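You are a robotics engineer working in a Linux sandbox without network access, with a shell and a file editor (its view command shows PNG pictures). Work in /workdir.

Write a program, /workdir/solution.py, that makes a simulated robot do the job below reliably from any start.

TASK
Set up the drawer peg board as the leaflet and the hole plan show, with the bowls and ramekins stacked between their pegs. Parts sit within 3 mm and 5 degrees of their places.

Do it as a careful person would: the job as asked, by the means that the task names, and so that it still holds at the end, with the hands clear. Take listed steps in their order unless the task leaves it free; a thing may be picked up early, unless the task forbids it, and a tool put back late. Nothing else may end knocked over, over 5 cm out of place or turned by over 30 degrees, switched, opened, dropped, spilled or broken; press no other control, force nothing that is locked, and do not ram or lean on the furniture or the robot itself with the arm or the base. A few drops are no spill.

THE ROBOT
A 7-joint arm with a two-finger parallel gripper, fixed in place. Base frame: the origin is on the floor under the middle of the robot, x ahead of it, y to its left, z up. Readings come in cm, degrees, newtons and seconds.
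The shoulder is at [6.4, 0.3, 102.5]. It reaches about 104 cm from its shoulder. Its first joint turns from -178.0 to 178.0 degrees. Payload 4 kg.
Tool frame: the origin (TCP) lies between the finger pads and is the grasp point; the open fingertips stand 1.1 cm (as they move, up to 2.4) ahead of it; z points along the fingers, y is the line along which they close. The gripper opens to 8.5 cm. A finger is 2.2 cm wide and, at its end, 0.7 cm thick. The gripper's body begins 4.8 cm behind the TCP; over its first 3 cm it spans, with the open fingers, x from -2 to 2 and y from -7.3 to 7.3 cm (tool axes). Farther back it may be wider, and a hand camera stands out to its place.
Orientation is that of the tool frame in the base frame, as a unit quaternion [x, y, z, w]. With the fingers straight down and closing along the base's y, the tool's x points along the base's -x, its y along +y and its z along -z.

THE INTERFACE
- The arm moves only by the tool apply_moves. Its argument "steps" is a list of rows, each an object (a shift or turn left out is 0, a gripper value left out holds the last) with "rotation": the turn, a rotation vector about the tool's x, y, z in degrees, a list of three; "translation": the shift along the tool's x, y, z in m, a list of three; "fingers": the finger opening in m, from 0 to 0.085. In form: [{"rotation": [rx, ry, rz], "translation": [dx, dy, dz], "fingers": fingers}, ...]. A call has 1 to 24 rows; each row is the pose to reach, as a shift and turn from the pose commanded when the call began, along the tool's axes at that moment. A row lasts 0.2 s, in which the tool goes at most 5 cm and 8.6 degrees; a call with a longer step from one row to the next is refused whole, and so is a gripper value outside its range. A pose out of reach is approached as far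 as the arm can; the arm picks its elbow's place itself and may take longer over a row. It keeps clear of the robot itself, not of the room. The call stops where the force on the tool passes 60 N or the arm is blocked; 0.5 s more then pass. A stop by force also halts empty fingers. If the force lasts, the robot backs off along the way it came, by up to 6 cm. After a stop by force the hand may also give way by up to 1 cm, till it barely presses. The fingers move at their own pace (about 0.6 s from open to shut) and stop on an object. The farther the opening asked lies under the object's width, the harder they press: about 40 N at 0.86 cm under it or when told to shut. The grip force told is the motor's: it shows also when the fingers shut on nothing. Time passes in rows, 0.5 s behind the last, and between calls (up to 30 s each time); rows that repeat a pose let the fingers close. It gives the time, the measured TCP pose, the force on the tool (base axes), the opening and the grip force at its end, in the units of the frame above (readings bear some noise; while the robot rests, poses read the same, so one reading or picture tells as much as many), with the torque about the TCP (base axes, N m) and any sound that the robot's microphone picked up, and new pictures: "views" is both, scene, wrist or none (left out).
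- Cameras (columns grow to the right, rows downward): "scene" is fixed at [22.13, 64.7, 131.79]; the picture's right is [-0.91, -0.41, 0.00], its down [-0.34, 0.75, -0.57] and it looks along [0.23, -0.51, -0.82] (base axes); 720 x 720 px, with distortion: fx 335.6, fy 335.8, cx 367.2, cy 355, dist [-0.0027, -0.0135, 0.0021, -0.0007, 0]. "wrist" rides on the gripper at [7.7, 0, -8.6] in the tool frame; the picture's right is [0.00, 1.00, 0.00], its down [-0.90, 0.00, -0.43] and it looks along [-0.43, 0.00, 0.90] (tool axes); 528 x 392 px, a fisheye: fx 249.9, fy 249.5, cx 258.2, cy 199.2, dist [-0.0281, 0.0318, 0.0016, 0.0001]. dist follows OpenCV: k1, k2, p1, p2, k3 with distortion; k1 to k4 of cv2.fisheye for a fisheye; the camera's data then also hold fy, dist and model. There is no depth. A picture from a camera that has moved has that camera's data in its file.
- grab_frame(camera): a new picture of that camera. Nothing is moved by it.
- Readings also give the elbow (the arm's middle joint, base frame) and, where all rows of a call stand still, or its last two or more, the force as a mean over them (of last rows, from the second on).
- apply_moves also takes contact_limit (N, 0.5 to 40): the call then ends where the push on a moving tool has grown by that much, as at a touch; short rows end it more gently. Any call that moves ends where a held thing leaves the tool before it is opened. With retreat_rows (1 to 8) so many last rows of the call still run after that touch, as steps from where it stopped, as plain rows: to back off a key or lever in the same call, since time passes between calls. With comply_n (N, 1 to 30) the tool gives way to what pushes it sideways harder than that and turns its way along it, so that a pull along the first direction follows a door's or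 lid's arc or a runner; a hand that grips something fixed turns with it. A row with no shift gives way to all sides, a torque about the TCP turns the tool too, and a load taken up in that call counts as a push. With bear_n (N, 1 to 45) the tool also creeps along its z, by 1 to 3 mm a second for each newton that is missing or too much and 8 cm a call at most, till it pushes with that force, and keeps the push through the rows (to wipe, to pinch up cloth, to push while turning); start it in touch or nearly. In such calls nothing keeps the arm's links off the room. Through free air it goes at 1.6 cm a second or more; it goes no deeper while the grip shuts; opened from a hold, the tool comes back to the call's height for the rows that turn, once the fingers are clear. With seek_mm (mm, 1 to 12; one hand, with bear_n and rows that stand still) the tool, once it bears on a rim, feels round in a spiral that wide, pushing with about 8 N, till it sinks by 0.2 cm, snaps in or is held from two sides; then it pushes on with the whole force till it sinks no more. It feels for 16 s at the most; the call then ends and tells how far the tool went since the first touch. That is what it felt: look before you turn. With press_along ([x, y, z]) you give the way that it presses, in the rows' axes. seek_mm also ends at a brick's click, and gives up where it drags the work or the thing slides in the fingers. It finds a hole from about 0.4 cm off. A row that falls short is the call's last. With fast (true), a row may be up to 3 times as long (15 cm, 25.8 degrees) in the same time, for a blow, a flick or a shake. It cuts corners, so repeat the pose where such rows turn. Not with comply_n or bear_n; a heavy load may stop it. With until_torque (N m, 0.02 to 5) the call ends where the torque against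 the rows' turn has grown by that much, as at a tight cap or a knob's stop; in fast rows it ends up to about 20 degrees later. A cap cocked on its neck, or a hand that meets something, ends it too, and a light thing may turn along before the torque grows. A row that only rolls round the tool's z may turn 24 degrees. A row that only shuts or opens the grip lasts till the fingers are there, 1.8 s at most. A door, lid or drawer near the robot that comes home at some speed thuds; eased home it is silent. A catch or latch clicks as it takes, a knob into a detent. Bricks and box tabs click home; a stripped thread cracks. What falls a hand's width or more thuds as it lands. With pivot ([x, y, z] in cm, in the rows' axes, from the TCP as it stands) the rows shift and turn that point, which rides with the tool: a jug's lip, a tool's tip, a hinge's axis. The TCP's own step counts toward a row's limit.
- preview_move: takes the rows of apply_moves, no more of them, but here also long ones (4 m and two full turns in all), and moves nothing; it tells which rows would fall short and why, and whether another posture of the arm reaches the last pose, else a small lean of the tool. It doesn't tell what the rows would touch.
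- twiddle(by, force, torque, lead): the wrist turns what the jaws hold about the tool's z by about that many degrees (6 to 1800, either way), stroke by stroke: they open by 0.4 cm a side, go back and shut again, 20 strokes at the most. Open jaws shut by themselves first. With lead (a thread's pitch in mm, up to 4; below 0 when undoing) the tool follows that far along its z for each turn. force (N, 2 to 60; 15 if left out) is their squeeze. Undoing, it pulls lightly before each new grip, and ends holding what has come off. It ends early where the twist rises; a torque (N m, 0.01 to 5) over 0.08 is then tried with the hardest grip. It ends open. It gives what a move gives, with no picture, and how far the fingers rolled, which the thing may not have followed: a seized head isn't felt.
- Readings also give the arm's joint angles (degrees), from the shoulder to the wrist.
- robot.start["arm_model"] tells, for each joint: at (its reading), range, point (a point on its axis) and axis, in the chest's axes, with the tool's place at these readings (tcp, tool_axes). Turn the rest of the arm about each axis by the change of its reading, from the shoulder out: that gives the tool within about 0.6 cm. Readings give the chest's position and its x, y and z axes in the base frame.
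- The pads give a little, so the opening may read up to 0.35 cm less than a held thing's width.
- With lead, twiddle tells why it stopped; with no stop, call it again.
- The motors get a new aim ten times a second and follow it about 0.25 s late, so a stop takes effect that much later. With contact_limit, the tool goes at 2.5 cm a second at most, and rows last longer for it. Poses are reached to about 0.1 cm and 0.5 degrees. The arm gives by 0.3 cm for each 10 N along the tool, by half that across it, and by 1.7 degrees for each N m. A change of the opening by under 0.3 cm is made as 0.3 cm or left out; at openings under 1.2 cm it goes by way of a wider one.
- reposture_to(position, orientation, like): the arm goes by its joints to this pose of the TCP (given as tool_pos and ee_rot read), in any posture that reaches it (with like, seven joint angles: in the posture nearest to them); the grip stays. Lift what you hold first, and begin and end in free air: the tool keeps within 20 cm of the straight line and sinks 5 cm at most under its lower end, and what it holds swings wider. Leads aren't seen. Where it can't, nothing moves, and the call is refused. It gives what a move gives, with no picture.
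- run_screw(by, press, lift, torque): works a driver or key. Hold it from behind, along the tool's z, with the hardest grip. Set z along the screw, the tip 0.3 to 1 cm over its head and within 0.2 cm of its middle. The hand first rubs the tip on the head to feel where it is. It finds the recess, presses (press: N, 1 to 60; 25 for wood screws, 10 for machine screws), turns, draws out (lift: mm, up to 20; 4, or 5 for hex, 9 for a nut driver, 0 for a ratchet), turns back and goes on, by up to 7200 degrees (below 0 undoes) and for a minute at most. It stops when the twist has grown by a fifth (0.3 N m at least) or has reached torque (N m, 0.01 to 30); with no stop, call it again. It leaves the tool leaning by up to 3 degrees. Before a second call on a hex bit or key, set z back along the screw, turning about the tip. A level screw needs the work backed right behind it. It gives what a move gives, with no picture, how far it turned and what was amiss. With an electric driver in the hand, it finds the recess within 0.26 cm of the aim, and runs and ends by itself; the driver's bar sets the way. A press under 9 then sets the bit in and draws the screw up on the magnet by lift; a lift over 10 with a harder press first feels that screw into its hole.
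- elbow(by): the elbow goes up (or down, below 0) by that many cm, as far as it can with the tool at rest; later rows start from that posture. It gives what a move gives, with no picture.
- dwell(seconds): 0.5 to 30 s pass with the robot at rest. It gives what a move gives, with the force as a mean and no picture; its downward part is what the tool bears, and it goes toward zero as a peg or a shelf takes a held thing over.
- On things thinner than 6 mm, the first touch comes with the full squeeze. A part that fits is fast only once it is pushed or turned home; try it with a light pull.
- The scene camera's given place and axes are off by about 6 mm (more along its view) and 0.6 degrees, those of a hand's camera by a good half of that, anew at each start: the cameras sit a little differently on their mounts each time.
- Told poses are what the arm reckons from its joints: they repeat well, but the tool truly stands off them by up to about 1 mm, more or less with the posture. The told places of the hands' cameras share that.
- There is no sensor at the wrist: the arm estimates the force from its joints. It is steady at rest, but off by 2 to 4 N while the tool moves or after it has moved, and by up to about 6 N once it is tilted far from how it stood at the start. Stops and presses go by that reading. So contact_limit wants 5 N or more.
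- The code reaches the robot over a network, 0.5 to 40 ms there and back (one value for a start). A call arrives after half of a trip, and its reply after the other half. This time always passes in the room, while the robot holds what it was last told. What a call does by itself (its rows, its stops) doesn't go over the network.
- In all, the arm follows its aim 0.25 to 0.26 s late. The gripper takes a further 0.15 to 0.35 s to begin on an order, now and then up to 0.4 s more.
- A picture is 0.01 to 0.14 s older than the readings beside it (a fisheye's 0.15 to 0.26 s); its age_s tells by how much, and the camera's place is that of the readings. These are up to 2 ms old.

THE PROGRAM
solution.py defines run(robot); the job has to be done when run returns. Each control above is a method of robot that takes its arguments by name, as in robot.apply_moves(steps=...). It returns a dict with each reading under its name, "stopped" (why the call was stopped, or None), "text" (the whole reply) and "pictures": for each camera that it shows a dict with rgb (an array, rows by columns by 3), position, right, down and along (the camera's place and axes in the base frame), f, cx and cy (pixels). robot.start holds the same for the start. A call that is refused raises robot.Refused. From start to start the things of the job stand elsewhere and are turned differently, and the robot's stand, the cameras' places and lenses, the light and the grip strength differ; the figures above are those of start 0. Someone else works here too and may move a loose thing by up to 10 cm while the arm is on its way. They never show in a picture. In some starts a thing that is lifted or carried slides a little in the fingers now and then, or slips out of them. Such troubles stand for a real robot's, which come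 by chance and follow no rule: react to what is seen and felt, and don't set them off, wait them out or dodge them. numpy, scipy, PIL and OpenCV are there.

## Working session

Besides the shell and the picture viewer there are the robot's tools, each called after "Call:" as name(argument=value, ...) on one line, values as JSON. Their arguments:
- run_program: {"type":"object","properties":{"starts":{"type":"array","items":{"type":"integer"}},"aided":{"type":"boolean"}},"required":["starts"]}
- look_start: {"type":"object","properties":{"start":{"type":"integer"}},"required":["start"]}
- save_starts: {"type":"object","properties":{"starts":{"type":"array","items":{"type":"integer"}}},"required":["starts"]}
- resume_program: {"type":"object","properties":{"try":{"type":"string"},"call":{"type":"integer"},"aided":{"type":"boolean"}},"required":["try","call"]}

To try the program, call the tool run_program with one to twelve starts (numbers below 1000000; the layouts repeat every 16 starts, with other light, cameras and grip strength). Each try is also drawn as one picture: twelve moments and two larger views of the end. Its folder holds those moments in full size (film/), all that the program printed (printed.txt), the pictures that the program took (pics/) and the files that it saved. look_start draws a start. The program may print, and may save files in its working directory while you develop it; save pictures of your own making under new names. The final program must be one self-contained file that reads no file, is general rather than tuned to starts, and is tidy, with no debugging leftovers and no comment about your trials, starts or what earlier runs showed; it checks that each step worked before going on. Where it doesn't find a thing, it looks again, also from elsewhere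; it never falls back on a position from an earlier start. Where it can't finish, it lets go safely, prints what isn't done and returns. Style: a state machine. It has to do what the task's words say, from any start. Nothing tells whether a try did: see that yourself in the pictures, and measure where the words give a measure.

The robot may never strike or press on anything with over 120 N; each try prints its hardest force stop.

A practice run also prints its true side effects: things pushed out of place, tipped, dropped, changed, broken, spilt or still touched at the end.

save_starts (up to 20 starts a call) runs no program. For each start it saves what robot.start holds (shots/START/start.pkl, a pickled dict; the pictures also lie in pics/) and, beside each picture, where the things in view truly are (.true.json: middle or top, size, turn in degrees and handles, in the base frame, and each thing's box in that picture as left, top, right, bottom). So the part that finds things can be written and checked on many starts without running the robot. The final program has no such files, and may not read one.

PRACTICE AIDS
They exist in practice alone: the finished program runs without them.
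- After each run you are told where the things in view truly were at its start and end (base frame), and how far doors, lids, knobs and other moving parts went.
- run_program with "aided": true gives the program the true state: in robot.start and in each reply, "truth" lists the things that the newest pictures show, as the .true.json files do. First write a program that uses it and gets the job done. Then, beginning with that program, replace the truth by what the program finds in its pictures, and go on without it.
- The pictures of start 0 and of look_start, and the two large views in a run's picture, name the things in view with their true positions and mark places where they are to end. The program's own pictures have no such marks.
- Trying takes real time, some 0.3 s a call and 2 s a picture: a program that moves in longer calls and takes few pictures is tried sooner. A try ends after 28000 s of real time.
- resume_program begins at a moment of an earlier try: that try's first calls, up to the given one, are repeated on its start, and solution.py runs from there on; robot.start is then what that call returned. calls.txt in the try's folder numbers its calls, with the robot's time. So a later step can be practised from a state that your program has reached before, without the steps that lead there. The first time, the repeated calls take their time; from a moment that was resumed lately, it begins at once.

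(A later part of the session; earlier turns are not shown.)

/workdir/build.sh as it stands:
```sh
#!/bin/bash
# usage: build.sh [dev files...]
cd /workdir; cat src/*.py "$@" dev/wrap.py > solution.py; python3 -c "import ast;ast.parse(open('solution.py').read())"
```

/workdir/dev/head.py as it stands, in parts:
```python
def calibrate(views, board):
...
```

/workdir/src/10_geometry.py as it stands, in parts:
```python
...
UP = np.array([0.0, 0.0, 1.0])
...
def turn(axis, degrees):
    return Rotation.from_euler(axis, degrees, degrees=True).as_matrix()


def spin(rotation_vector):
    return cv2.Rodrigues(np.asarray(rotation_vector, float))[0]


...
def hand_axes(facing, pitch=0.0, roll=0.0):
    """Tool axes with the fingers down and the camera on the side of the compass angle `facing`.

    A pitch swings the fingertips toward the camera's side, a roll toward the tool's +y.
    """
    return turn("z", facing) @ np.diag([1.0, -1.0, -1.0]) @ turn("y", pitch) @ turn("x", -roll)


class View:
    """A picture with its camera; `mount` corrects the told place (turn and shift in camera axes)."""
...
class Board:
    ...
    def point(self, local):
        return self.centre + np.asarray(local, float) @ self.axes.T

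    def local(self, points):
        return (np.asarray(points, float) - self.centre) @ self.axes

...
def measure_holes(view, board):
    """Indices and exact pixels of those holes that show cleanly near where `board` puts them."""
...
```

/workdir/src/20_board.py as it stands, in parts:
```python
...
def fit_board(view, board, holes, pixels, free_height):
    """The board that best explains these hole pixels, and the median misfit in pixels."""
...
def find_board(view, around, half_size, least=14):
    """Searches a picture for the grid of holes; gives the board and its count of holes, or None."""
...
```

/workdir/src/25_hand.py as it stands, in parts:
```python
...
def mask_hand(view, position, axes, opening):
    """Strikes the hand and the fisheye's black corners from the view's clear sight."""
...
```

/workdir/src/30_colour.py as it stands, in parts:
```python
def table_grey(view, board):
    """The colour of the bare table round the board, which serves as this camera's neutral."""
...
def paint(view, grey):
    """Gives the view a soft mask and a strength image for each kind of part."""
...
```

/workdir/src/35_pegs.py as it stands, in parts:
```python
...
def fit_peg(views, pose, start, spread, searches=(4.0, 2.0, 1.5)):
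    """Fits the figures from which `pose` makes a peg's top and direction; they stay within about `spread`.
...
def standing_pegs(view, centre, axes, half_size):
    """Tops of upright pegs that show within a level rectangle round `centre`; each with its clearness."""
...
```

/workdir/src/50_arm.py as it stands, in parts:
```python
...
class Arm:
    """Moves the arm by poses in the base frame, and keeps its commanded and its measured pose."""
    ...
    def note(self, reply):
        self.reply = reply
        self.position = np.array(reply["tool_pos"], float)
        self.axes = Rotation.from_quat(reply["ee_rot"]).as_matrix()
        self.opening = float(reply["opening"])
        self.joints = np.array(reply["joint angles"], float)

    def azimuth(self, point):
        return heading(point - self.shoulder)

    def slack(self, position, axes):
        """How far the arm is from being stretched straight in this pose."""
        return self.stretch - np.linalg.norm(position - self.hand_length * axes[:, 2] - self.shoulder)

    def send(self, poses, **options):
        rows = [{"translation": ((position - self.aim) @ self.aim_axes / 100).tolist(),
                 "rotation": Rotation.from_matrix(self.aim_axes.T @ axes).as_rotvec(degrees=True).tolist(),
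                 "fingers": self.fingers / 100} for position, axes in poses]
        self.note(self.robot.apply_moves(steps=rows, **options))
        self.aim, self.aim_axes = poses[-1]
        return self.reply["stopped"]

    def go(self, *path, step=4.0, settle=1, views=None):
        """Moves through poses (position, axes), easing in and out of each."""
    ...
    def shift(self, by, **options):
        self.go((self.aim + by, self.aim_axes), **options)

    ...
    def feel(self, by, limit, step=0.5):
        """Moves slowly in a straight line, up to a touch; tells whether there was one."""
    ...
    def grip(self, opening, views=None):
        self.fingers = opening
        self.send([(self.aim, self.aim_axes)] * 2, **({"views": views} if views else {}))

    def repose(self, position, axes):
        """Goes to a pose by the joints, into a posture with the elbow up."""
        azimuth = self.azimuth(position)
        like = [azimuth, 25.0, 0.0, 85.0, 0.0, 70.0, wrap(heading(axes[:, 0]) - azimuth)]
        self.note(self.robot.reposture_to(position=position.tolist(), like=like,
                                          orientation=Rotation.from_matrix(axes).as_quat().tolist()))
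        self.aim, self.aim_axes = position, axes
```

```bash
cd /workdir; cat dev/e4.py dev/head.py dev/e5.py; cat tmp/sheet.py tmp/crop.py; ls shots; ls start0/pics
```

```text
def calibrate(views, board):
    sights = []
    for view in views:
        found = find_board(view, board.centre, 30)
        if found:
            sights.append((view, *measure_holes(view, found[0])))
    def misfit(x):
        moved = Board(board.centre + x[6:9], board.yaw + x[9])
        for view, _, _ in sights:
            view.set_mount(x[:6])
        return np.concatenate([(view.project(moved.point(DOTS[holes])) - pixels).ravel() for view, holes, pixels in sights])
    fit = least_squares(misfit, np.zeros(10), loss="soft_l1", f_scale=0.3)
    print('cal', np.degrees(fit.x[:3]), fit.x[3:], np.sqrt((fit.fun**2).mean()), [len(s[1]) for s in sights])
    return fit.x[:6], Board(board.centre + fit.x[6:9], board.yaw + fit.x[9])

def run(robot):
    arm = Arm(robot)
    scene = View(robot.start['pictures']['scene'])
    board, _ = find_board(scene, np.array([40, 25, 75.]), 75)
    W = lambda *x: board.point(x)
    az = board.yaw + 90
    arm.shift(6 * UP)
    arm.repose(W(0, -12, 34), hand_axes(az))
    views = []
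    robot.tag = 'cal'
    for p, R in ((W(0,-3,22),hand_axes(az,20)),(W(4,-3,12),hand_axes(az+90)),(W(0,-3,12),hand_axes(az,0,25)),(W(-4,-3,12),hand_axes(az-90)),(W(0,-3,14),hand_axes(az,0,-25))):
        arm.go((p, R), settle=4, views='wrist'); views.append(View(arm.reply['pictures']['wrist']))
    mount, board = calibrate(views, board)
    grey = table_grey(views[0], board)
    def look(tag, *path):
        robot.tag = tag
        arm.go(*path, settle=4, views='wrist'); robot.tag = ''
        return paint(mask_hand(View(arm.reply['pictures']['wrist'], mount), arm.position, arm.axes, arm.opening), grey)
    def track(view):
        h, px = measure_holes(view, board)
        b, mis = fit_board(view, board, h, px, True)
        print('   board', len(h), b.centre - board.centre, round(b.yaw - board.yaw, 2), round(mis, 2)); return b
    def true_pegs():
        return [t for t in arm.reply.get('truth', []) if t['name'] == 'drawer peg']
    def tell(p):
        T = true_pegs()
        if T: print('   truth', min(T, key=lambda t: np.linalg.norm(np.array(t['centre']) + [0, 0, 4.5] - p)))
    look('left', (W(-32, -10, 22), hand_axes(arm.azimuth(W(-32, -10, 0)), 20)))
    look('right', (W(30, -10, 22), hand_axes(arm.azimuth(W(30, -10, 0)), 20)))
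    v = look('rack', (W(0, -17, 28), hand_axes(az, 10)))
    pegs = sorted([p for p, sh in standing_pegs(v, W(0, -10, 7.85), board.axes, (45, 25)) if sh.mean() > 0.6], key=lambda p: board.local(p)[0])
    print(len(pegs), 'pegs')
    arm.fingers = 3.4
    for name, peg in zip("A1 C1 A4 C4 C5 C7 E5 E7 A8 B7 B9 C8".split(), pegs):
        hole = board.hole(name)
        pitch = next(p for p in range(0, 40, 2) if arm.slack(hole + 17.5 * UP, hand_axes(arm.azimuth(hole), p)) > 3)
        print('===', name, 'pitch', pitch)
        axes = hand_axes(arm.azimuth(peg), pitch)
        v = look('over', (peg + 4.5 * UP, axes))
        x, sh = fit_peg([v], lambda x: (peg + x, -UP), np.zeros(3), np.array([1, 1, 0.3]))
        print('   standing', x, sh, peg + x); tell(peg)
        x, sh = fit_peg([v], lambda x: (peg + [x[0], x[1], 0], -UP), np.zeros(2), 1.0)
        top = peg + [x[0], x[1], 0]
        arm.go((top + 2.9 * UP, axes))
        arm.trim(np.zeros(3), top + 2.9 * UP, 0.04)
        print('   touch', arm.feel(-3.7 * UP, 8))
        arm.trim(np.zeros(3), top - 0.8 * UP, 0.04)
        held_top, held_down = (top - arm.position) @ arm.axes, -UP @ arm.axes
        arm.grip(0.0)
        print('   in hand', held_top, held_down)
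        v = look('lifted', (arm.aim + 10.3 * UP, axes))
        axes = hand_axes(arm.azimuth(hole), pitch)
        def inhand(v):
            def pose(x):
                down = spin([x[3], x[4], 0]) @ held_down
                return arm.position + arm.axes @ (held_top + x[:3]), arm.axes @ down
            for spread in ((0.03, 0.05, 0.03, 0.01, 0.01), (1, 1, 1, 0.3, 0.3)):
                x, sh = fit_peg([v], pose, np.zeros(5), np.array(spread))
                t, d = pose(x); tip = (t + 9 * d - arm.position) @ arm.axes
                print('   held', x[:3], np.degrees(x[3:]), sh, 'tip', tip, 'prior', held_top + 9 * held_down)
                if spread[0] < 1: keep = tip
            return keep
        inhand(v)
        v = look('carry', (hole + 17.5 * UP, axes)); inhand(v); track(v)
        v = look('near', (hole + 11.5 * UP, axes)); tip = inhand(v); b = track(v)
        hole = b.hole(name)
        arm.shift(hole + 0.3 * UP - arm.position - arm.axes @ tip, settle=2)
        arm.trim(tip, hole + 0.3 * UP, 0.025)
        touched = arm.feel(-1.7 * UP, 6, 0.2)
        depth = hole - arm.position - arm.axes @ tip
        print('   insert', touched, depth)
        arm.grip(3.0)
        v = look('left', (arm.aim + 6 * UP, axes))
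        x, sh = fit_peg([v], lambda x: (hole + 8 * UP + x, -UP), np.zeros(3), 1.0)
        print('   placed', x, sh); tell(hole + 8 * UP)
        arm.fingers = 3.4


def calibrate(views, board):
    sights = []
    for view in views:
        found = find_board(view, board.centre, 30)
        if found:
            sights.append((view, *measure_holes(view, found[0])))
    def misfit(x):
        moved = Board(board.centre + x[6:9], board.yaw + x[9])
        for view, _, _ in sights:
            view.set_mount(x[:6])
        return np.concatenate([(view.project(moved.point(DOTS[holes])) - pixels).ravel() for view, holes, pixels in sights])
    fit = least_squares(misfit, np.zeros(10), loss="soft_l1", f_scale=0.3)
    print('cal', np.degrees(fit.x[:3]), fit.x[3:], np.sqrt((fit.fun**2).mean()), [len(s[1]) for s in sights])
    return fit.x[:6], Board(board.centre + fit.x[6:9], board.yaw + fit.x[9])

def run(robot):
    arm = Arm(robot)
    arm.shift(10 * UP); arm.fingers = 8.5; arm.repose(np.array([40,0,110.]), hand_axes(0)); scene = View(robot.grab_frame(camera='scene')['pictures']['scene'])
    board, _ = find_board(scene, np.array([40, 25, 75.]), 75)
    W = lambda *x: board.point(x)
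    az = board.yaw + 90
    arm.repose(W(0, -12, 34), hand_axes(az))
    views = []
    robot.tag = 'cal'
    for p, R in ((W(0,-3,22),hand_axes(az,20)),(W(4,-3,14),hand_axes(az+90)),(W(0,-3,14),hand_axes(az,0,25)),(W(-4,-3,14),hand_axes(az-90)),(W(0,-3,14),hand_axes(az,0,-25))):
        arm.go((p, R), settle=4, views='wrist'); views.append(View(arm.reply['pictures']['wrist']))
    mount, board = calibrate(views, board)
    grey = table_grey(views[0], board)
    def look(tag, *path):
        robot.tag = tag
        arm.go(*path, settle=4, views='wrist'); robot.tag = ''
        return paint(mask_hand(View(arm.reply['pictures']['wrist'], mount), arm.position, arm.axes, arm.opening), grey)
    def track(view):
        h, px = measure_holes(view, board)
        b, mis = fit_board(view, board, h, px, True)
        print('   board', len(h), b.centre - board.centre, round(b.yaw - board.yaw, 2), round(mis, 2)); return b
    def tell(name, p):
        T = [t for t in arm.reply.get('truth', []) if name in t['name']]
        print('   truth', [(t['centre'], t['tilt'], t['foot_top_z']) for t in T if flat_distance(t['centre'], p) < 5])
    vs = [look('left', (W(-32, -10, 22), hand_axes(arm.azimuth(W(-32, -10, 0)), 20))),
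          look('right', (W(30, -10, 22), hand_axes(arm.azimuth(W(30, -10, 0)), 20)))]
    found = {}
    for kind in (BLUE, TEAL, RAMEKIN):
        rims = [fit_rim([v], kind, Rim(c)) for v, u in zip(vs, (-32, 32)) for c in rim_candidates(v, kind, W(u, -2, kind.height - 1.5), board.axes, (16, 26))]
        found[kind] = sorted([r.centre for r in rims if r.share > 0.6], key=lambda c: np.hypot(c[0]-6, c[1]))
        print(kind.name, [board.local(c) for c in found[kind]])
    for kind, place, depth, slope in ((BLUE, W(-10, -4, 0), 1.3, 30), (TEAL, W(4, 4, 0), 1.1, 30)):
        for level, c in enumerate(found[kind]):
            print('===', kind.name, level)
            h = arm.azimuth(c); inward = turn('z', h)[:, 0]
            axes = hand_axes(h + 90, 0, slope)
            def tcp(c): return c - inward * (kind.radius - 0.2) + axes[:, 2] * (depth - 2.43)
            arm.fingers = 2.6
            high = tcp(c); high[2] = board.centre[2] + 14
            v = look('over', (high, axes))
            rim = fit_rim([v], kind, Rim(c)); print('   rim', rim.centre - c, rim.share); c = rim.centre
            v = look('near', (tcp(c) - 3 * axes[:, 2], axes))
            rim = fit_rim([v], kind, Rim(c)); print('   rim', rim.centre - c, rim.share); c = rim.centre; tell(kind.name, c)
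            print('   touch', arm.feel(tcp(c) - arm.position, 8))
            held_c, held_n = (c - arm.position) @ arm.axes, UP @ arm.axes
            robot.tag = 'shut'; arm.grip(0.0, 'wrist'); tell(kind.name, c)
            def inhand(v):
                rim = fit_rim([v], kind, Rim(arm.position + arm.axes @ held_c, arm.axes @ held_n), 5, (1.5, 1.0, 0.5, 0.3))
                cc, nn = (rim.centre - arm.position) @ arm.axes, rim.normal @ arm.axes
                print('   held', cc, cc - held_c, 'n', np.degrees(np.cross(held_n, nn)), 'world', rim.centre, round(rim.lean(), 1), 'share', round(rim.share, 2), round(rim.support, 2)); tell(kind.name, rim.centre)
                return cc, nn
            v = look('lifted', (arm.aim + 12.5 * UP, axes)); held_c, held_n = inhand(v)
            axes = hand_axes(board.yaw + 180, 0, slope); axes = righting(axes @ held_n, UP) @ axes
            v = look('carry', (place + (kind.height + 10) * UP - axes @ held_c, axes)); held_c, held_n = inhand(v); b = track(v)
            axes = righting(axes @ held_n, UP) @ axes
            arm.go((place + 9.5 * UP - axes @ held_c, axes))
            arm.trim(held_c, place + 9.5 * UP, 0.1)
            print('   touch', arm.feel(-(9.5 - kind.height + 0.3) * UP, 6, 0.3), 'rim at', board.local(arm.position + arm.axes @ held_c))
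            robot.tag = 'down'; arm.grip(0.0, 'wrist')
            v = paint(mask_hand(View(arm.reply['pictures']['wrist'], mount), arm.position, arm.axes, arm.opening), grey); inhand(v)
            arm.grip(1.6); tell(kind.name, place)
            arm.shift(-3 * axes[:, 2], step=1.0)
            v = look('left', (arm.aim + 8 * UP, axes)); tell(kind.name, place)
            rim = fit_rim([v], kind, Rim(place + (kind.height + 0.7 * level) * UP), 5); print('   placed', rim.centre - place, rim.lean(), rim.share)
    kind, place = RAMEKIN, W(12, -4, 0)
    for level, c in enumerate(found[kind]):
        print('=== ramekin', level, np.hypot(c[0]-6, c[1]))
        pitch = next(p for p in range(0, 50, 2) if arm.slack(c + 12 * UP, hand_axes(arm.azimuth(c), p)) > 2.5); print('pitch', pitch)
        if pitch > 10 and level < 2: continue
        axes = hand_axes(arm.azimuth(c), pitch); arm.fingers = 7.0
        arm.go((c + 12 * UP, axes))
        v = look('over', (c + 5 * UP, axes))
        rim = fit_rim([v], kind, Rim(c)); print('   rim', rim.centre - c, rim.share); c = rim.centre
        goal = c - 0.9 * UP - axes[:, 2] * 1.3
        arm.go((goal + 3 * UP, axes)); print('   touch', arm.feel(goal - arm.position, 8))
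        held_c, held_n = (c - arm.position) @ arm.axes, UP @ arm.axes
        robot.tag = 'shut'; arm.grip(0.0, 'wrist')
        def inhand(v):
            for fr in (5, 2):
                rim = fit_rim([v], kind, Rim(arm.position + arm.axes @ held_c, arm.axes @ held_n), fr)
                cc, nn = (rim.centre - arm.position) @ arm.axes, rim.normal @ arm.axes
                print('   held', cc, cc - held_c, 'n', np.degrees(np.cross(held_n, nn)), 'share', round(rim.share, 2), round(rim.support, 2))
            return cc, nn
        v = look('lifted', (arm.aim + 12 * UP, axes)); held_c, held_n = inhand(v)
        axes = hand_axes(board.yaw + 135, pitch)
        v = look('carry', (place + 13.5 * UP - axes @ held_c, axes)); held_c, held_n = inhand(v); b = track(v)
        arm.go((place + 12 * UP - axes @ held_c, axes))
        arm.trim(held_c, place + 12 * UP, 0.06)
        print('   touch', arm.feel(-(12 - kind.height - 2.2 * level + 0.3) * UP, 6, 0.4), 'rim at', board.local(arm.position + arm.axes @ held_c))
        robot.tag = 'down'; arm.grip(0.0, 'wrist')
        arm.grip(6.4)
        v = look('left', (place + 15 * UP, axes))
        for fr in (5, 3):
            rim = fit_rim([v], kind, Rim(place + (kind.height + 2.6 * level) * UP), fr); print('   placed', rim.centre - place, rim.lean(), rim.share)
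    for k in range(3):
        look('end', (W(0, -14, 22), hand_axes(az + 40 * (k - 1), 30)))
import sys,pickle,numpy as np,cv2
log=pickle.load(open(sys.argv[1]+'/log.pkl','rb'))
cam=sys.argv[2]; cols=int(sys.argv[3]); sc=float(sys.argv[4]); sel=sys.argv[5:] 
ims=[]
for i,(t,d) in enumerate(log):
    if cam in d.get('pictures',{}) and (not sel or str(i) in sel or any(t.startswith(x) for x in sel)):
        im=cv2.resize(d['pictures'][cam]['rgb'][:,:,::-1],None,fx=sc,fy=sc,interpolation=cv2.INTER_CUBIC if sc>1 else cv2.INTER_AREA)
        cv2.putText(im,f'{i} {t}',(5,18),0,0.6,(0,0,255),2); ims.append(im)
while len(ims)%cols: ims.append(ims[0]*0)
cv2.imwrite('tmp/s.png',np.vstack([np.hstack(ims[i:i+cols]) for i in range(0,len(ims),cols)]))
import sys,pickle,numpy as np,cv2
log=pickle.load(open(sys.argv[1]+'/log.pkl','rb'))
x,y,w,h,s=map(int,sys.argv[2].split(',')); gam=float(sys.argv[3]); cols=int(sys.argv[4])
ims=[]
for i in sys.argv[5:]:
    cam='scene' if i[0]=='s' else 'wrist'
    im=log[int(i.strip('s'))][1]['pictures'][cam]['rgb'][:,:,::-1]
    im=(255*(im/255.)**gam).astype(np.uint8)
    ims.append(cv2.resize(im[y:y+h,x:x+w],None,fx=s,fy=s,interpolation=cv2.INTER_CUBIC))
while len(ims)%cols: ims.append(ims[0]*0)
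cv2.imwrite('tmp/z.png',np.vstack([np.hstack(ims[i:i+cols]) for i in range(0,len(ims),cols)]))
0
1
10
11
12
13
14
15
2
3
4
5
6
7
8
9
000_scene.json
000_scene.png
000_wrist.json
000_wrist.png
```

View /workdir/start0/pics/000_scene.png

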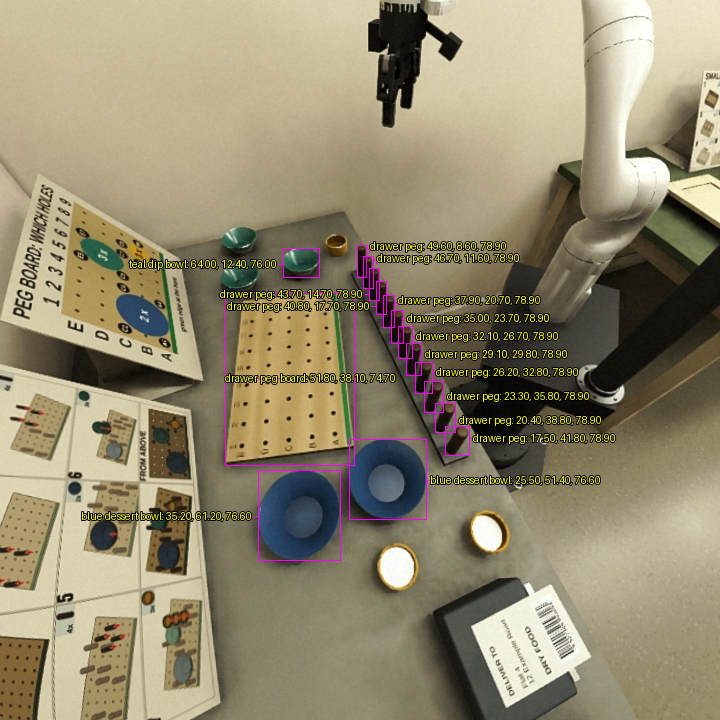

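View /workdir/runs/009_start4/film.png

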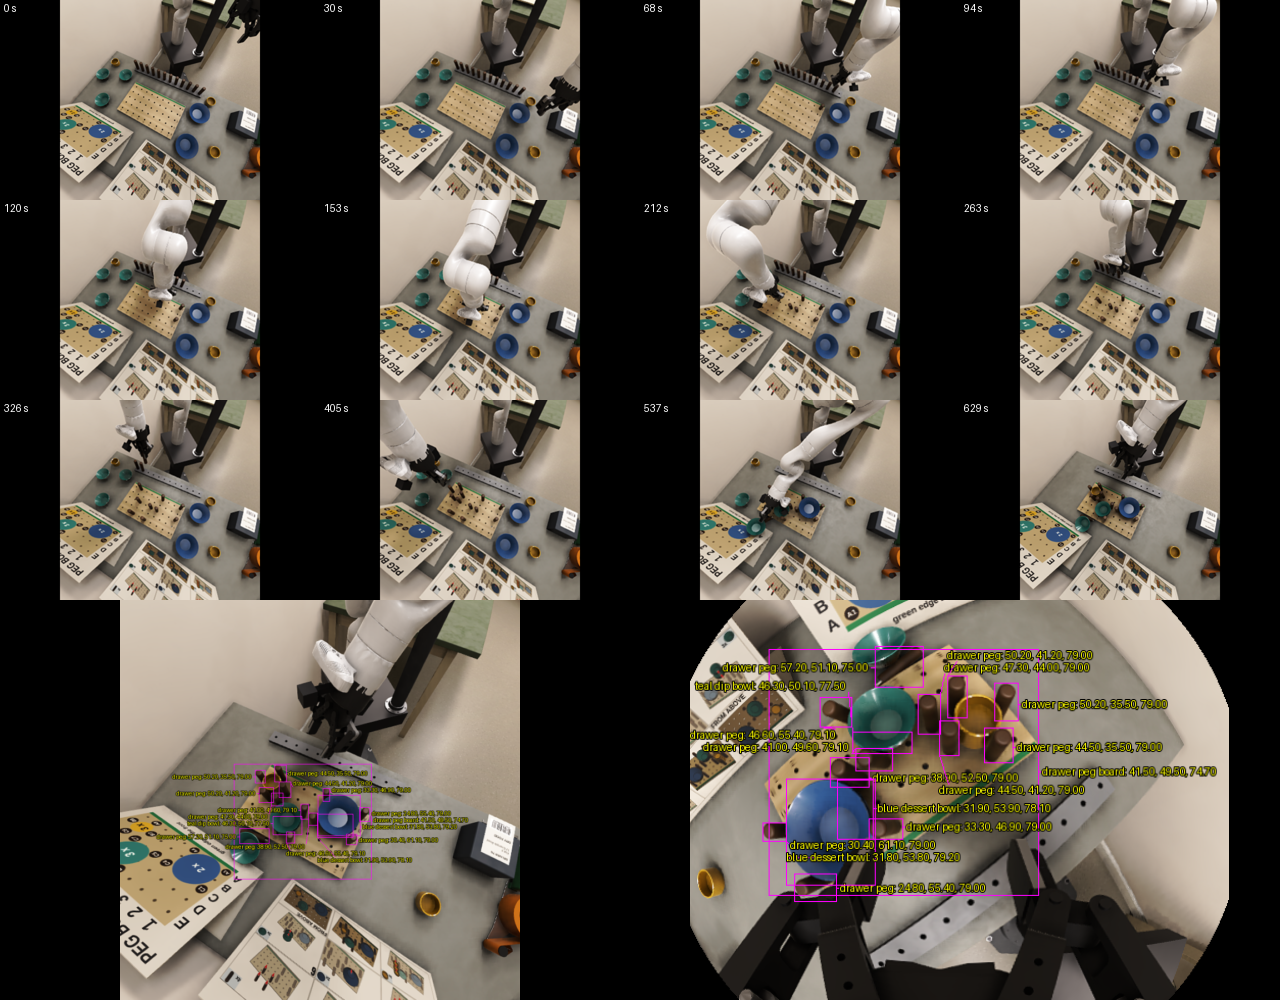

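```bash
cd /workdir; grep -v '^  \[' runs/009_start4/printed.txt | grep -v trim | cut -c1-220 | head -150
```

```text
cal [-0.37  0.27 -0.28] [ 0.35 -0.18  0.15 -0.56 -0.14  0.32 -0.22] 0.551491752896473 [33, 20, 26, 24, 28]
blue [array([-26.67,  -9.99,   3.5 ]), array([-26.79,   9.2 ,   3.5 ])]
teal [array([ 26.56, -11.7 ,   2.35]), array([41.  , -5.05,  2.35]), array([29.16,  9.67,  2.35])]
ramekin [array([ 40.59, -17.75,   1.72]), array([-31.16, -20.79,   1.72])]
=== blue 0
   rim [-0.    0.09  0.  ] 0.8636363636363636
   rim [-0.01  0.04  0.  ] 0.6138613861386139
   truth [([15.9, 61.6, 76.6], 0, [74.0, 79.2])]
   touch False
   truth [([15.8, 61.6, 76.6], 0, [74.0, 79.2])]
   held [0.   4.78 4.06] [ 0.02 -0.2   0.08] n [ 1.82 -0.25 -0.14] world [15.8  61.55 91.32] 2.0 share 0.82 0.52
   truth [([15.8, 61.4, 88.8], 2, [85.9, 91.7])]
   held [0.   4.84 4.1 ] [-0.    0.06  0.05] n [0.01 0.1  0.06] world [31.93 53.96 90.48] 0.2 share 0.73 0.47
   truth [([31.8, 53.9, 88.0], 1, [85.3, 90.6])]
   board 8 [-0.09  0.02  0.05] -0.07 0.08
   touch True rim at [-10.01  -3.95   5.03]
   held [-0.01  4.83  3.97] [-0.01 -0.01 -0.13] n [-0.05 -0.62 -0.38] world [31.86 53.93 80.65] 0.8 share 0.61 0.39
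   truth [([31.9, 53.9, 78.1], 0, [75.5, 80.7])]
   truth [([31.9, 53.9, 78.1], 0, [75.5, 80.7])]
   truth [([31.9, 53.9, 78.1], 0, [75.5, 80.7])]
   placed [0.02 0.02 5.02] 0.8275569655163005 0.8
=== blue 1
   rim [-0.03  0.04  0.  ] 0.918918918918919
   rim [-0.    0.03  0.  ] 0.6666666666666666
   truth [([29.3, 75.1, 76.6], 0, [74.0, 79.2])]
   touch False
   truth [([29.4, 75.1, 76.6], 0, [74.0, 79.2])]
   held [-0.05  4.81  4.09] [-0.12 -0.15  0.24] n [ 1.52 -0.16 -0.11] world [29.41 75.09 91.37] 1.4 share 0.81 0.52
   truth [([29.3, 74.9, 88.9], 2, [86.0, 91.7])]
   held [-0.05  4.82  4.07] [ 0.    0.01 -0.02] n [0.27 0.19 0.11] world [31.89 53.93 90.52] 0.2 share 0.7 0.45
   truth [([31.9, 53.9, 78.1], 0, [75.5, 80.7]), ([31.8, 53.9, 88.0], 1, [85.4, 90.7])]
   board 1 [-0.02  0.02 -0.01] 0.0 0.0
   touch True rim at [-10.02  -4.01   6.72]
   held [0.34 3.6  1.99] [ 0.39 -1.22 -2.08] n [0.49 2.73 1.69] world [30.04 52.74 83.32] 3.2 share 0.57 0.35
   truth [([31.9, 53.9, 78.1], 0, [75.5, 80.7]), ([31.8, 53.9, 79.8], 0, [77.1, 82.4])]
   truth [([31.9, 53.9, 78.1], 0, [75.5, 80.7]), ([31.7, 53.8, 79.2], 0, [76.6, 81.8])]
   truth [([31.9, 53.9, 78.1], 0, [75.5, 80.7]), ([31.8, 53.8, 79.2], 0, [76.6, 81.8])]
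   placed [-0.21 -0.11  6.17] 0.9795205914075862 0.7017543859649122
=== teal 0
   rim [-0.01  0.07  0.  ] 0.925
   rim [ 0.   -0.01  0.  ] 0.8301886792452831
   truth [([52.1, 22.6, 76.0], 0, [74.0, 78.0])]
   touch False
   truth [([52.1, 22.6, 76.0], 0, [74.0, 78.0])]
   held [-0.03  3.53  3.54] [-0.08 -0.11  0.1 ] n [ 1.03 -0.21 -0.12] world [52.07 22.52 90.3 ] 1.1 share 0.88 0.54
   truth [([51.9, 22.5, 88.4], 2, [86.3, 90.5])]
   held [-0.02  3.51  3.48] [ 0.01 -0.02 -0.06] n [ 0.33 -0.33 -0.2 ] world [47.4  49.61 89.51] 0.5 share 0.81 0.5
   truth [([47.3, 49.6, 87.5], 0, [85.5, 89.6])]
   board 14 [0.01 0.01 0.05] -0.07 0.1
   touch False rim at [4.1  4.1  3.91]
   held [-0.07  3.64  3.81] [-0.05  0.13  0.32] n [-1.03 -0.46 -0.3 ] world [47.8  49.81 79.22] 1.9 share 0.71 0.45
   truth [([47.5, 49.6, 77.5], 0, [75.5, 79.5])]
   truth [([47.5, 49.7, 77.5], 0, [75.5, 79.5])]
   truth [([47.5, 49.7, 77.5], 0, [75.5, 79.5])]
   placed [0.26 0.11 3.72] 0.6571306255916614 0.7666666666666667
=== teal 1
   rim [-0.    0.03  0.  ] 0.9083333333333333
   rim [-0.02  0.02  0.  ] 0.839622641509434
   truth []
   touch False
   truth []
   held [-0.11  3.58  3.63] [-0.   -0.08  0.19] n [ 0.89 -0.32 -0.18] world [67.07 16.92 90.15] 1.1 share 0.91 0.56
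   truth []
   held [ 3.9  -1.48 -9.56] [  4.01  -5.06 -13.19] n [23.62 11.84  7.55] world [36.74 44.51 98.  ] 28.2 share 0.0 0.0
   truth []
   board 10 [-0.03  0.01  0.01] -0.03 0.11
   touch True rim at [4.14 4.08 7.55]
   held [ 3.9  -1.48 -9.56] [-0.  0. -0.] n [-0. -0.  0.] world [47.57 49.65 83.15] 0.1 share 0.0 0.0
   truth [([46.2, 50.6, 77.5], 0, [75.5, 79.5])]
   truth [([46.2, 50.6, 77.5], 0, [75.5, 79.5])]
   truth [([46.2, 50.6, 77.5], 0, [75.5, 79.5])]
   placed [-1.29  0.85  3.87] 2.8891771277244738 0.9387755102040817
=== teal 2
   rim [0.01 0.07 0.  ] 0.9166666666666666
   rim [0.04 0.02 0.  ] 0.7142857142857143
   truth []
   touch False
   truth []
   held [-0.02  3.54  3.68] [ 0.01 -0.07  0.13] n [ 1.15 -0.37 -0.22] world [69.17 35.82 90.21] 1.3 share 0.8 0.5
   truth []
   held [0.16 3.17 3.05] [ 0.18 -0.37 -0.64] n [-1.21  1.56  0.95] world [46.83 49.33 89.71] 2.3 share 0.63 0.38
   truth [([46.2, 50.6, 77.5], 0, [75.5, 79.5])]
   board 9 [-0.    0.    0.02] -0.06 0.11
   touch True rim at [3.89 4.06 6.11]
   held [-0.53  5.3   7.24] [-0.69  2.13  4.2 ] n [ -1.26 -22.14 -12.94] world [50.79 51.99 79.15] 26.6 share 0.34 0.29
   truth [([46.8, 50.3, 77.9], 17, [74.7, 81.2])]
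   truth [([46.4, 50.1, 77.6], 4, [75.2, 80.0])]
   truth [([46.3, 50.1, 77.5], 0, [75.5, 79.5])]
   placed [-1.23  0.29  4.94] 1.4554236092235338 0.7083333333333334
=== ramekin 0 52.410265523916465
pitch 0
   rim [0.1  0.06 0.  ] 0.8666666666666667
   touch False
   held [0.18 0.01 0.3 ] [ 0.18 -0.05 -0.09] n [-0.04  0.08 -0.  ] share 0.89 0.58
   held [ 0.08 -0.01  0.39] [ 0.08 -0.07  0.  ] n [-0.  0. -0.] share 0.85 0.57
   held [-0.15 -0.07  0.63] [-0.23 -0.06  0.24] n [ 0.13 -3.6  -0.  ] share 0.88 0.61
   held [ 0.04 -0.07  0.39] [-0.05 -0.05 -0.  ] n [-0.  0. -0.] share 0.69 0.46
   board 10 [ 0.02 -0.01  0.03] 0.01 0.16
   touch True rim at [12.06 -3.87  3.27]
   placed [ 0.05 -0.22  2.67] 9.983463639997796 0.7166666666666667
   placed [ 0.1  -0.19  2.75] 0.0 0.6833333333333333
=== ramekin 1 57.16353683289536
pitch 0
   rim [-0.05 -0.09  0.  ] 0.8583333333333333
   touch False
   held [ 0.12 -0.09  0.33] [ 0.14 -0.15 -0.07] n [-1.63 -0.86 -0.01] share 0.84 0.56
   held [ 0.01 -0.03  0.4 ] [ 0.03 -0.09 -0.  ] n [ 0. -0. -0.] share 0.71 0.48
   held [ 0.16 -0.02  0.35] [ 0.15  0.01 -0.05] n [ 0.44 -1.29 -0.01] share 0.87 0.57
   held [ 0.12 -0.08  0.4 ] [ 0.11 -0.06  0.  ] n [ 0. -0.  0.] share 0.59 0.39
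   board 9 [0.   0.01 0.02] 0.02 0.13
   touch True rim at [12.01 -3.91  5.89]
   placed [ 0.05 -0.15  5.55] 8.253875003945963 0.7833333333333333
   placed [ 0.08 -0.15  5.51] 0.0 0.6833333333333333
Traceback (most recent call last):
  File "solution.py", line 761, in run
    _run(r)
    ~~~~^^^
  File "solution.py", line 736, in run
    look('end', (W(0, -14, 22), hand_axes(az + 40 * (k - 1), 30)))
    ~~~~^^^^^^^^^^^^^^^^^^^^^^^^^^^^^^^^^^^^^^^^^^^^^^^^^^^^^^^^^^
  File "solution.py", line 656, in look
    arm.go(*path, settle=4, views='wrist'); robot.tag = ''
    ~~~~~~^^^^^^^^^^^^^^^^^^^^^^^^^^^^^^^^
  File "solution.py", line 588, in go
    raise Halted(stopped or "the arm fell short")
<run_path>.Halted: stopped in row 14: the arm was blocked (arm near the robot's body); the commanded pose is now the measured one
Traceback (most recent call last):
  File "solution.py", line 761, in run
    _run(r)
    ~~~~^^^
  File "solution.py", line 736, in run
    look('end', (W(0, -14, 22), hand_axes(az + 40 * (k - 1), 30)))
    ~~~~^^^^^^^^^^^^^^^^^^^^^^^^^^^^^^^^^^^^^^^^^^^^^^^^^^^^^^^^^^
  File "solution.py", line 656, in look
    arm.go(*path, settle=4, views='wrist'); robot.tag = ''
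    ~~~~~~^^^^^^^^^^^^^^^^^^^^^^^^^^^^^^^^
  File "solution.py", line 588, in go
    raise Halted(stopped or "the arm fell short")
<run_path>.Halted: stopped in row 14: the arm was blocked (arm near the robot's body); the commanded pose is now the measured one
```

```bash
cd /workdir; python3 tmp/sheet.py runs/009_start4 wrist 4 0.75 over near lifted carry down left; python3 -c "
import cv2; im=cv2.imread('tmp/s.png'); print(im.shape); cv2.imwrite('tmp/s1.png', im[:294*4])"
```

```text
(3234, 1584, 3)
```

View /workdir/tmp/s1.png

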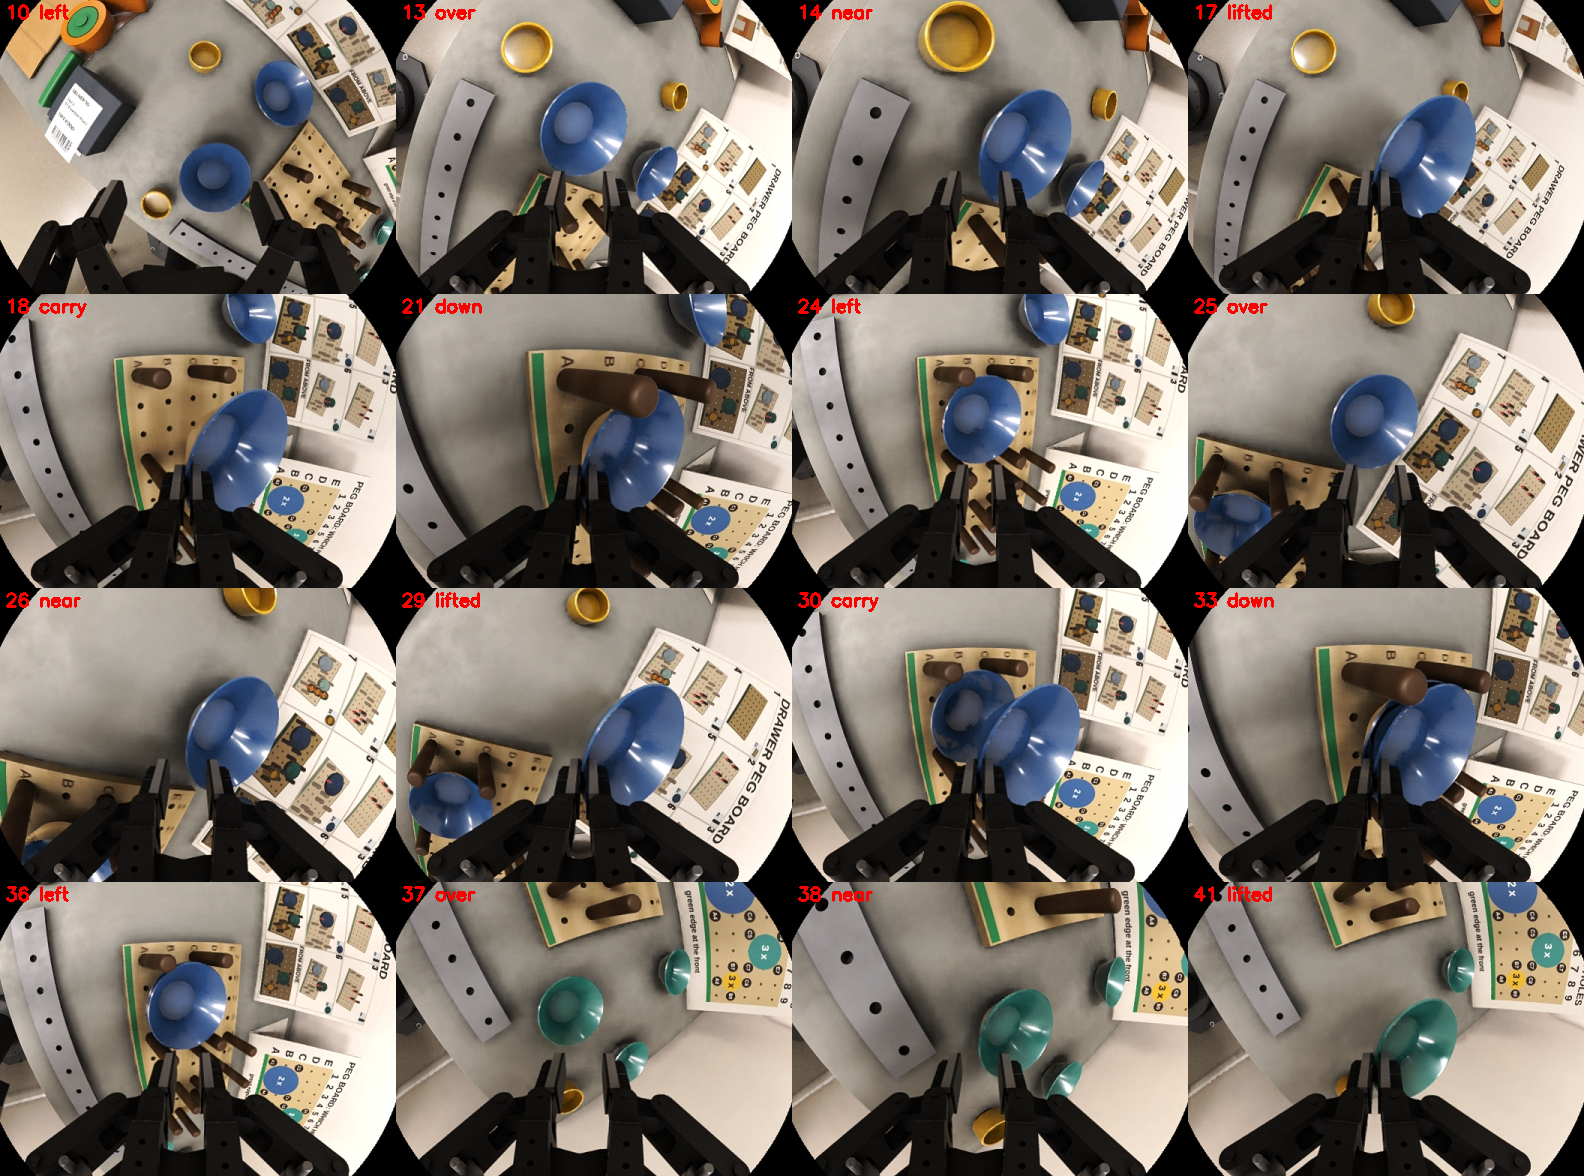

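```bash
cd /workdir; cat > dev/wrap.py <<'EOF'


import pickle, time, traceback, builtins
np.set_printoptions(precision=2, suppress=True, linewidth=220)
MODEL = {'at': [124.56, -43.19, 82.32, 88.13, 43.07, 96.49, 141.13], 'range': [[-175.0, 175.0], [-126.0, 126.0], [-175.0, 175.0], [2.0, 145.0], [-175.0, 175.0], [-117.0, 117.0], [-175.0, 175.0]], 'point': [[6.0, 0.0, -12.84], [6.44, 0.3, 0.0], [15.14, -11.19, 15.34], [22.97, -22.72, 31.11], [38.76, -9.39, 33.94], [46.93, -2.77, 35.16], [46.96, -2.73, 18.42]], 'axis': [[0.0, 0.0, 1.0], [-0.8235, -0.5673, 0.0], [-0.3883, 0.5636, -0.7291], [-0.52, 0.5192, 0.6783], [-0.7731, -0.6237, -0.1152], [-0.6279, 0.7783, -0.0002], [-0.0019, -0.0013, 1.0]], 'slides': [False, False, False, False, False, False, False], 'tcp': [46.98, -2.71, 4.21], 'tool_axes': [[-1.0, -0.0005, -0.0019], [-0.0005, 1.0, 0.0013], [0.0019, 0.0013, -1.0]]}
LOG = []
def dbg(*a):
    LOG.append(' '.join(str(round(x, 2)) if isinstance(x, float) else str(x) for x in a))
def say(*a):
    dbg(*a); builtins.print(LOG[-1][:200])
def print(*a):
    say('PRINT', *a)
class Logged:
    def __init__(s, robot):
        s.robot = robot; s.start = dict(robot.start); s.start.setdefault('arm_model', MODEL); s.start.setdefault('pictures', {}); s.Refused = robot.Refused; s.log = [('start', robot.start)]; s.tag = ''
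    def __getattr__(s, name):
        f = getattr(s.robot, name)
        def call(**kw):
            try:
                d = f(**kw)
            except s.Refused as e:
                dbg('  REFUSED', name, str(e)); raise
            s.log.append((s.tag, d))
            if 'tool_pos' in d:
                dbg(f"  [{len(s.log)-1}] {name[:6]} n={len(kw.get('steps', []))} t={d['clock']} p={d['tool_pos']} F={d['wrist_force']} op={d['opening']} q={[round(q) for q in d['joint angles']]}",
                      'PIC' if d.get('pictures') else '', d['stopped'] or '',
                      [l for l in d['text'].split('\n') if l.split(':')[0] not in KNOWN] or '')
            else:
                dbg(f"  [{len(s.log)-1}] {name}", {k: v for k, v in d.items() if k not in ('pictures', 'truth')})
            return d
        return call
KNOWN = {'clock','tool_pos','ee_rot','wrist_force','mean force','ft_torque','opening','grasp_force','joint angles','elbow',"joints allow a turn about the tool's z of",'chest position','chest axes',''}
_run = run
def run(robot):
    r = Logged(robot)
    try:
        _run(r)
    except Exception:
        say(traceback.format_exc()[-190:]); dbg(traceback.format_exc())
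    finally:
        open('log.txt', 'w').write('\n'.join(LOG) + '\n')
        pickle.dump(r.log, open('log.pkl', 'wb'))
EOF
sed -i '/# dbg/d' src/50_arm.py
cat > dev/e6.py <<'EOF'


def run(robot):
    arm = Arm(robot)
    scene = View(robot.start['pictures']['scene'])
    board, _ = find_board(scene, np.array([40, 25, 75.]), 75)
    W = lambda *x: board.point(x)
    az = board.yaw + 90
    arm.shift(6 * UP)
    arm.repose(W(0, -12, 34), hand_axes(az))
    views = []
    robot.tag = 'cal'
    for p, R in ((W(0,-3,22),hand_axes(az,20)),(W(4,-3,12),hand_axes(az+90)),(W(0,-3,12),hand_axes(az,0,25)),(W(-4,-3,12),hand_axes(az-90)),(W(0,-3,14),hand_axes(az,0,-25))):
        arm.go((p, R), settle=4, views='wrist'); views.append(View(arm.reply['pictures']['wrist']))
    mount, board = calibrate(views, board)
    dbg('MOUNT', mount.tolist(), board.centre.tolist(), [board.yaw])
    grey = table_grey(views[0], board)
    def look(tag, *path):
        robot.tag = tag
        arm.go(*path, settle=4, views='wrist'); robot.tag = ''
        return paint(mask_hand(View(arm.reply['pictures']['wrist'], mount), arm.position, arm.axes, arm.opening), grey)
    def pv(p, R):
        robot.preview_move(steps=[{"translation": ((p - arm.aim) @ arm.aim_axes / 100).tolist(), "rotation": Rotation.from_matrix(arm.aim_axes.T @ R).as_rotvec(degrees=True).tolist()}])
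    arm.go((W(0, -6, 24), hand_axes(az)))
    arm.note(robot.elbow(by=15)); 
    pv(W(0, 0, 20), hand_axes(az)); pv(W(0, 50, 20), hand_axes(az)); pv(W(0, -6, 20), hand_axes(az + 179)); pv(W(0,-6,12), hand_axes(az + 150, -45))
    for a in (80, 95, 110, 125):
        for r in (30, 45, 60):
            pv(arm.shoulder + turn('z', a) @ [r, 0, -8], hand_axes(a))
    for u, v, pitch in ((-33, -6, 30), (0, -4, 35), (31, -6, 30)):
        c = W(u, v, 34); a = arm.azimuth(c); R = hand_axes(a, pitch); p = c - R @ [7.7, 0, -8.6]
        dbg('slack', arm.slack(p, R))
        look('far', (p - 2.5 * R[:, 1], R)); look('far', (p + 2.5 * R[:, 1], R))
    for u, v in ((31, -12), (0, -8), (-31, -16)):
        c = W(u, v, 34); a = arm.azimuth(c); R = hand_axes(a, 3); p = c - R @ [7.7, 0, -8.6]
        while arm.slack(p, R) < 3: p = p - turn('z', a)[:, 0]
        view = look('near', (p, R))
        if u == 0: pegs = sorted([p for p, sh in standing_pegs(view, W(0, -10, 7.85), board.axes, (45, 25)) if sh.mean() > 0.6], key=lambda p: board.local(p)[0])
    dbg(len(pegs), 'pegs')
    arm.fingers = 3.4
    peg = pegs[5]; hole = board.hole('B5')
    axes = hand_axes(arm.azimuth(peg), 0)
    arm.go((peg + 12 * UP, axes))
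    v = look('over', (peg + 4.5 * UP, axes))
    x, sh = fit_peg([v], lambda x: (peg + [x[0], x[1], 0], -UP), np.zeros(2), 1.0)
    top = peg + [x[0], x[1], 0]
    arm.go((top + 2.9 * UP, axes))
    arm.feel(top - 0.8 * UP - arm.position, 8)
    held_top, held_down = (top - arm.position) @ arm.axes, -UP @ arm.axes
    arm.grip(0.0)
    arm.shift(10.3 * UP)
    arm.go((hole + 17.5 * UP, axes))
    def inhand(v):
        def pose(x):
            return arm.position + arm.axes @ (held_top + x[:3]), arm.axes @ spin([x[3], x[4], 0]) @ held_down
        x, sh = fit_peg([v], pose, np.zeros(5), np.array((.3, .1, .3, .02, .05)))
        t, d = pose(x); tip = (t + 9 * d - arm.position) @ arm.axes
        dbg('   held', x[:3], np.degrees(x[3:]), sh, 'tip', tip); return tip
    for k, (off, mode) in enumerate((((0, 0), 'push'), ((0.08, 0), 'feel'), ((0, 0.1), 'feel'), ((-0.13, 0), 'feel'), ((0.25, 0), 'seek'), ((-0.2, 0.25), 'seek'), ((0, 0), 'seek'))):
        v = look('near', (hole + 11.5 * UP, axes)); tip = inhand(v)
        h, px = measure_holes(v, board); b, mis = fit_board(v, board, h, px, True)
        dbg('   board', len(h), b.centre - board.centre, b.yaw - board.yaw)
        hole = b.hole('B5')
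        arm.shift(hole + [*off, 1.0] - arm.position - arm.axes @ tip, settle=2)
        arm.feel(hole + [*off, 0.25] - arm.position - arm.axes @ tip, 12, 0.15)
        dbg('=== ', mode, off, 'tip at', arm.position + arm.axes @ tip - hole)
        if mode == 'seek':
            arm.send([(arm.aim, arm.aim_axes)] * 2, bear_n=12, seek_mm=5, press_along=(-UP @ arm.aim_axes).tolist())
            arm.aim, arm.aim_axes = arm.position, arm.axes
        else:
            arm.feel(-1.7 * UP, 12, 0.15)
        dbg('   tip at', arm.position + arm.axes @ tip - hole)
        if mode == 'push':
            arm.feel(-1.0 * UP, 20, 0.1); dbg('   tip at', arm.position + arm.axes @ tip - hole)
            for _ in range(5):
                arm.shift(0.35 * UP, settle=3); dbg('   tip at', arm.position + arm.axes @ tip - hole)
        arm.shift(2 * UP, step=0.5)
    # let it topple on the board and look at it
    arm.go((hole + [1.5, 1.5, 8.4], axes)); arm.grip(3.4)
    arm.shift(8 * UP)
    for du, f in ((-8, 0), (8, 0)):
        look('lying', (W(du, -8, 22), hand_axes(az + f, 15)))
EOF
./build.sh dev/head.py dev/e6.py
```

```text
(no output)
```

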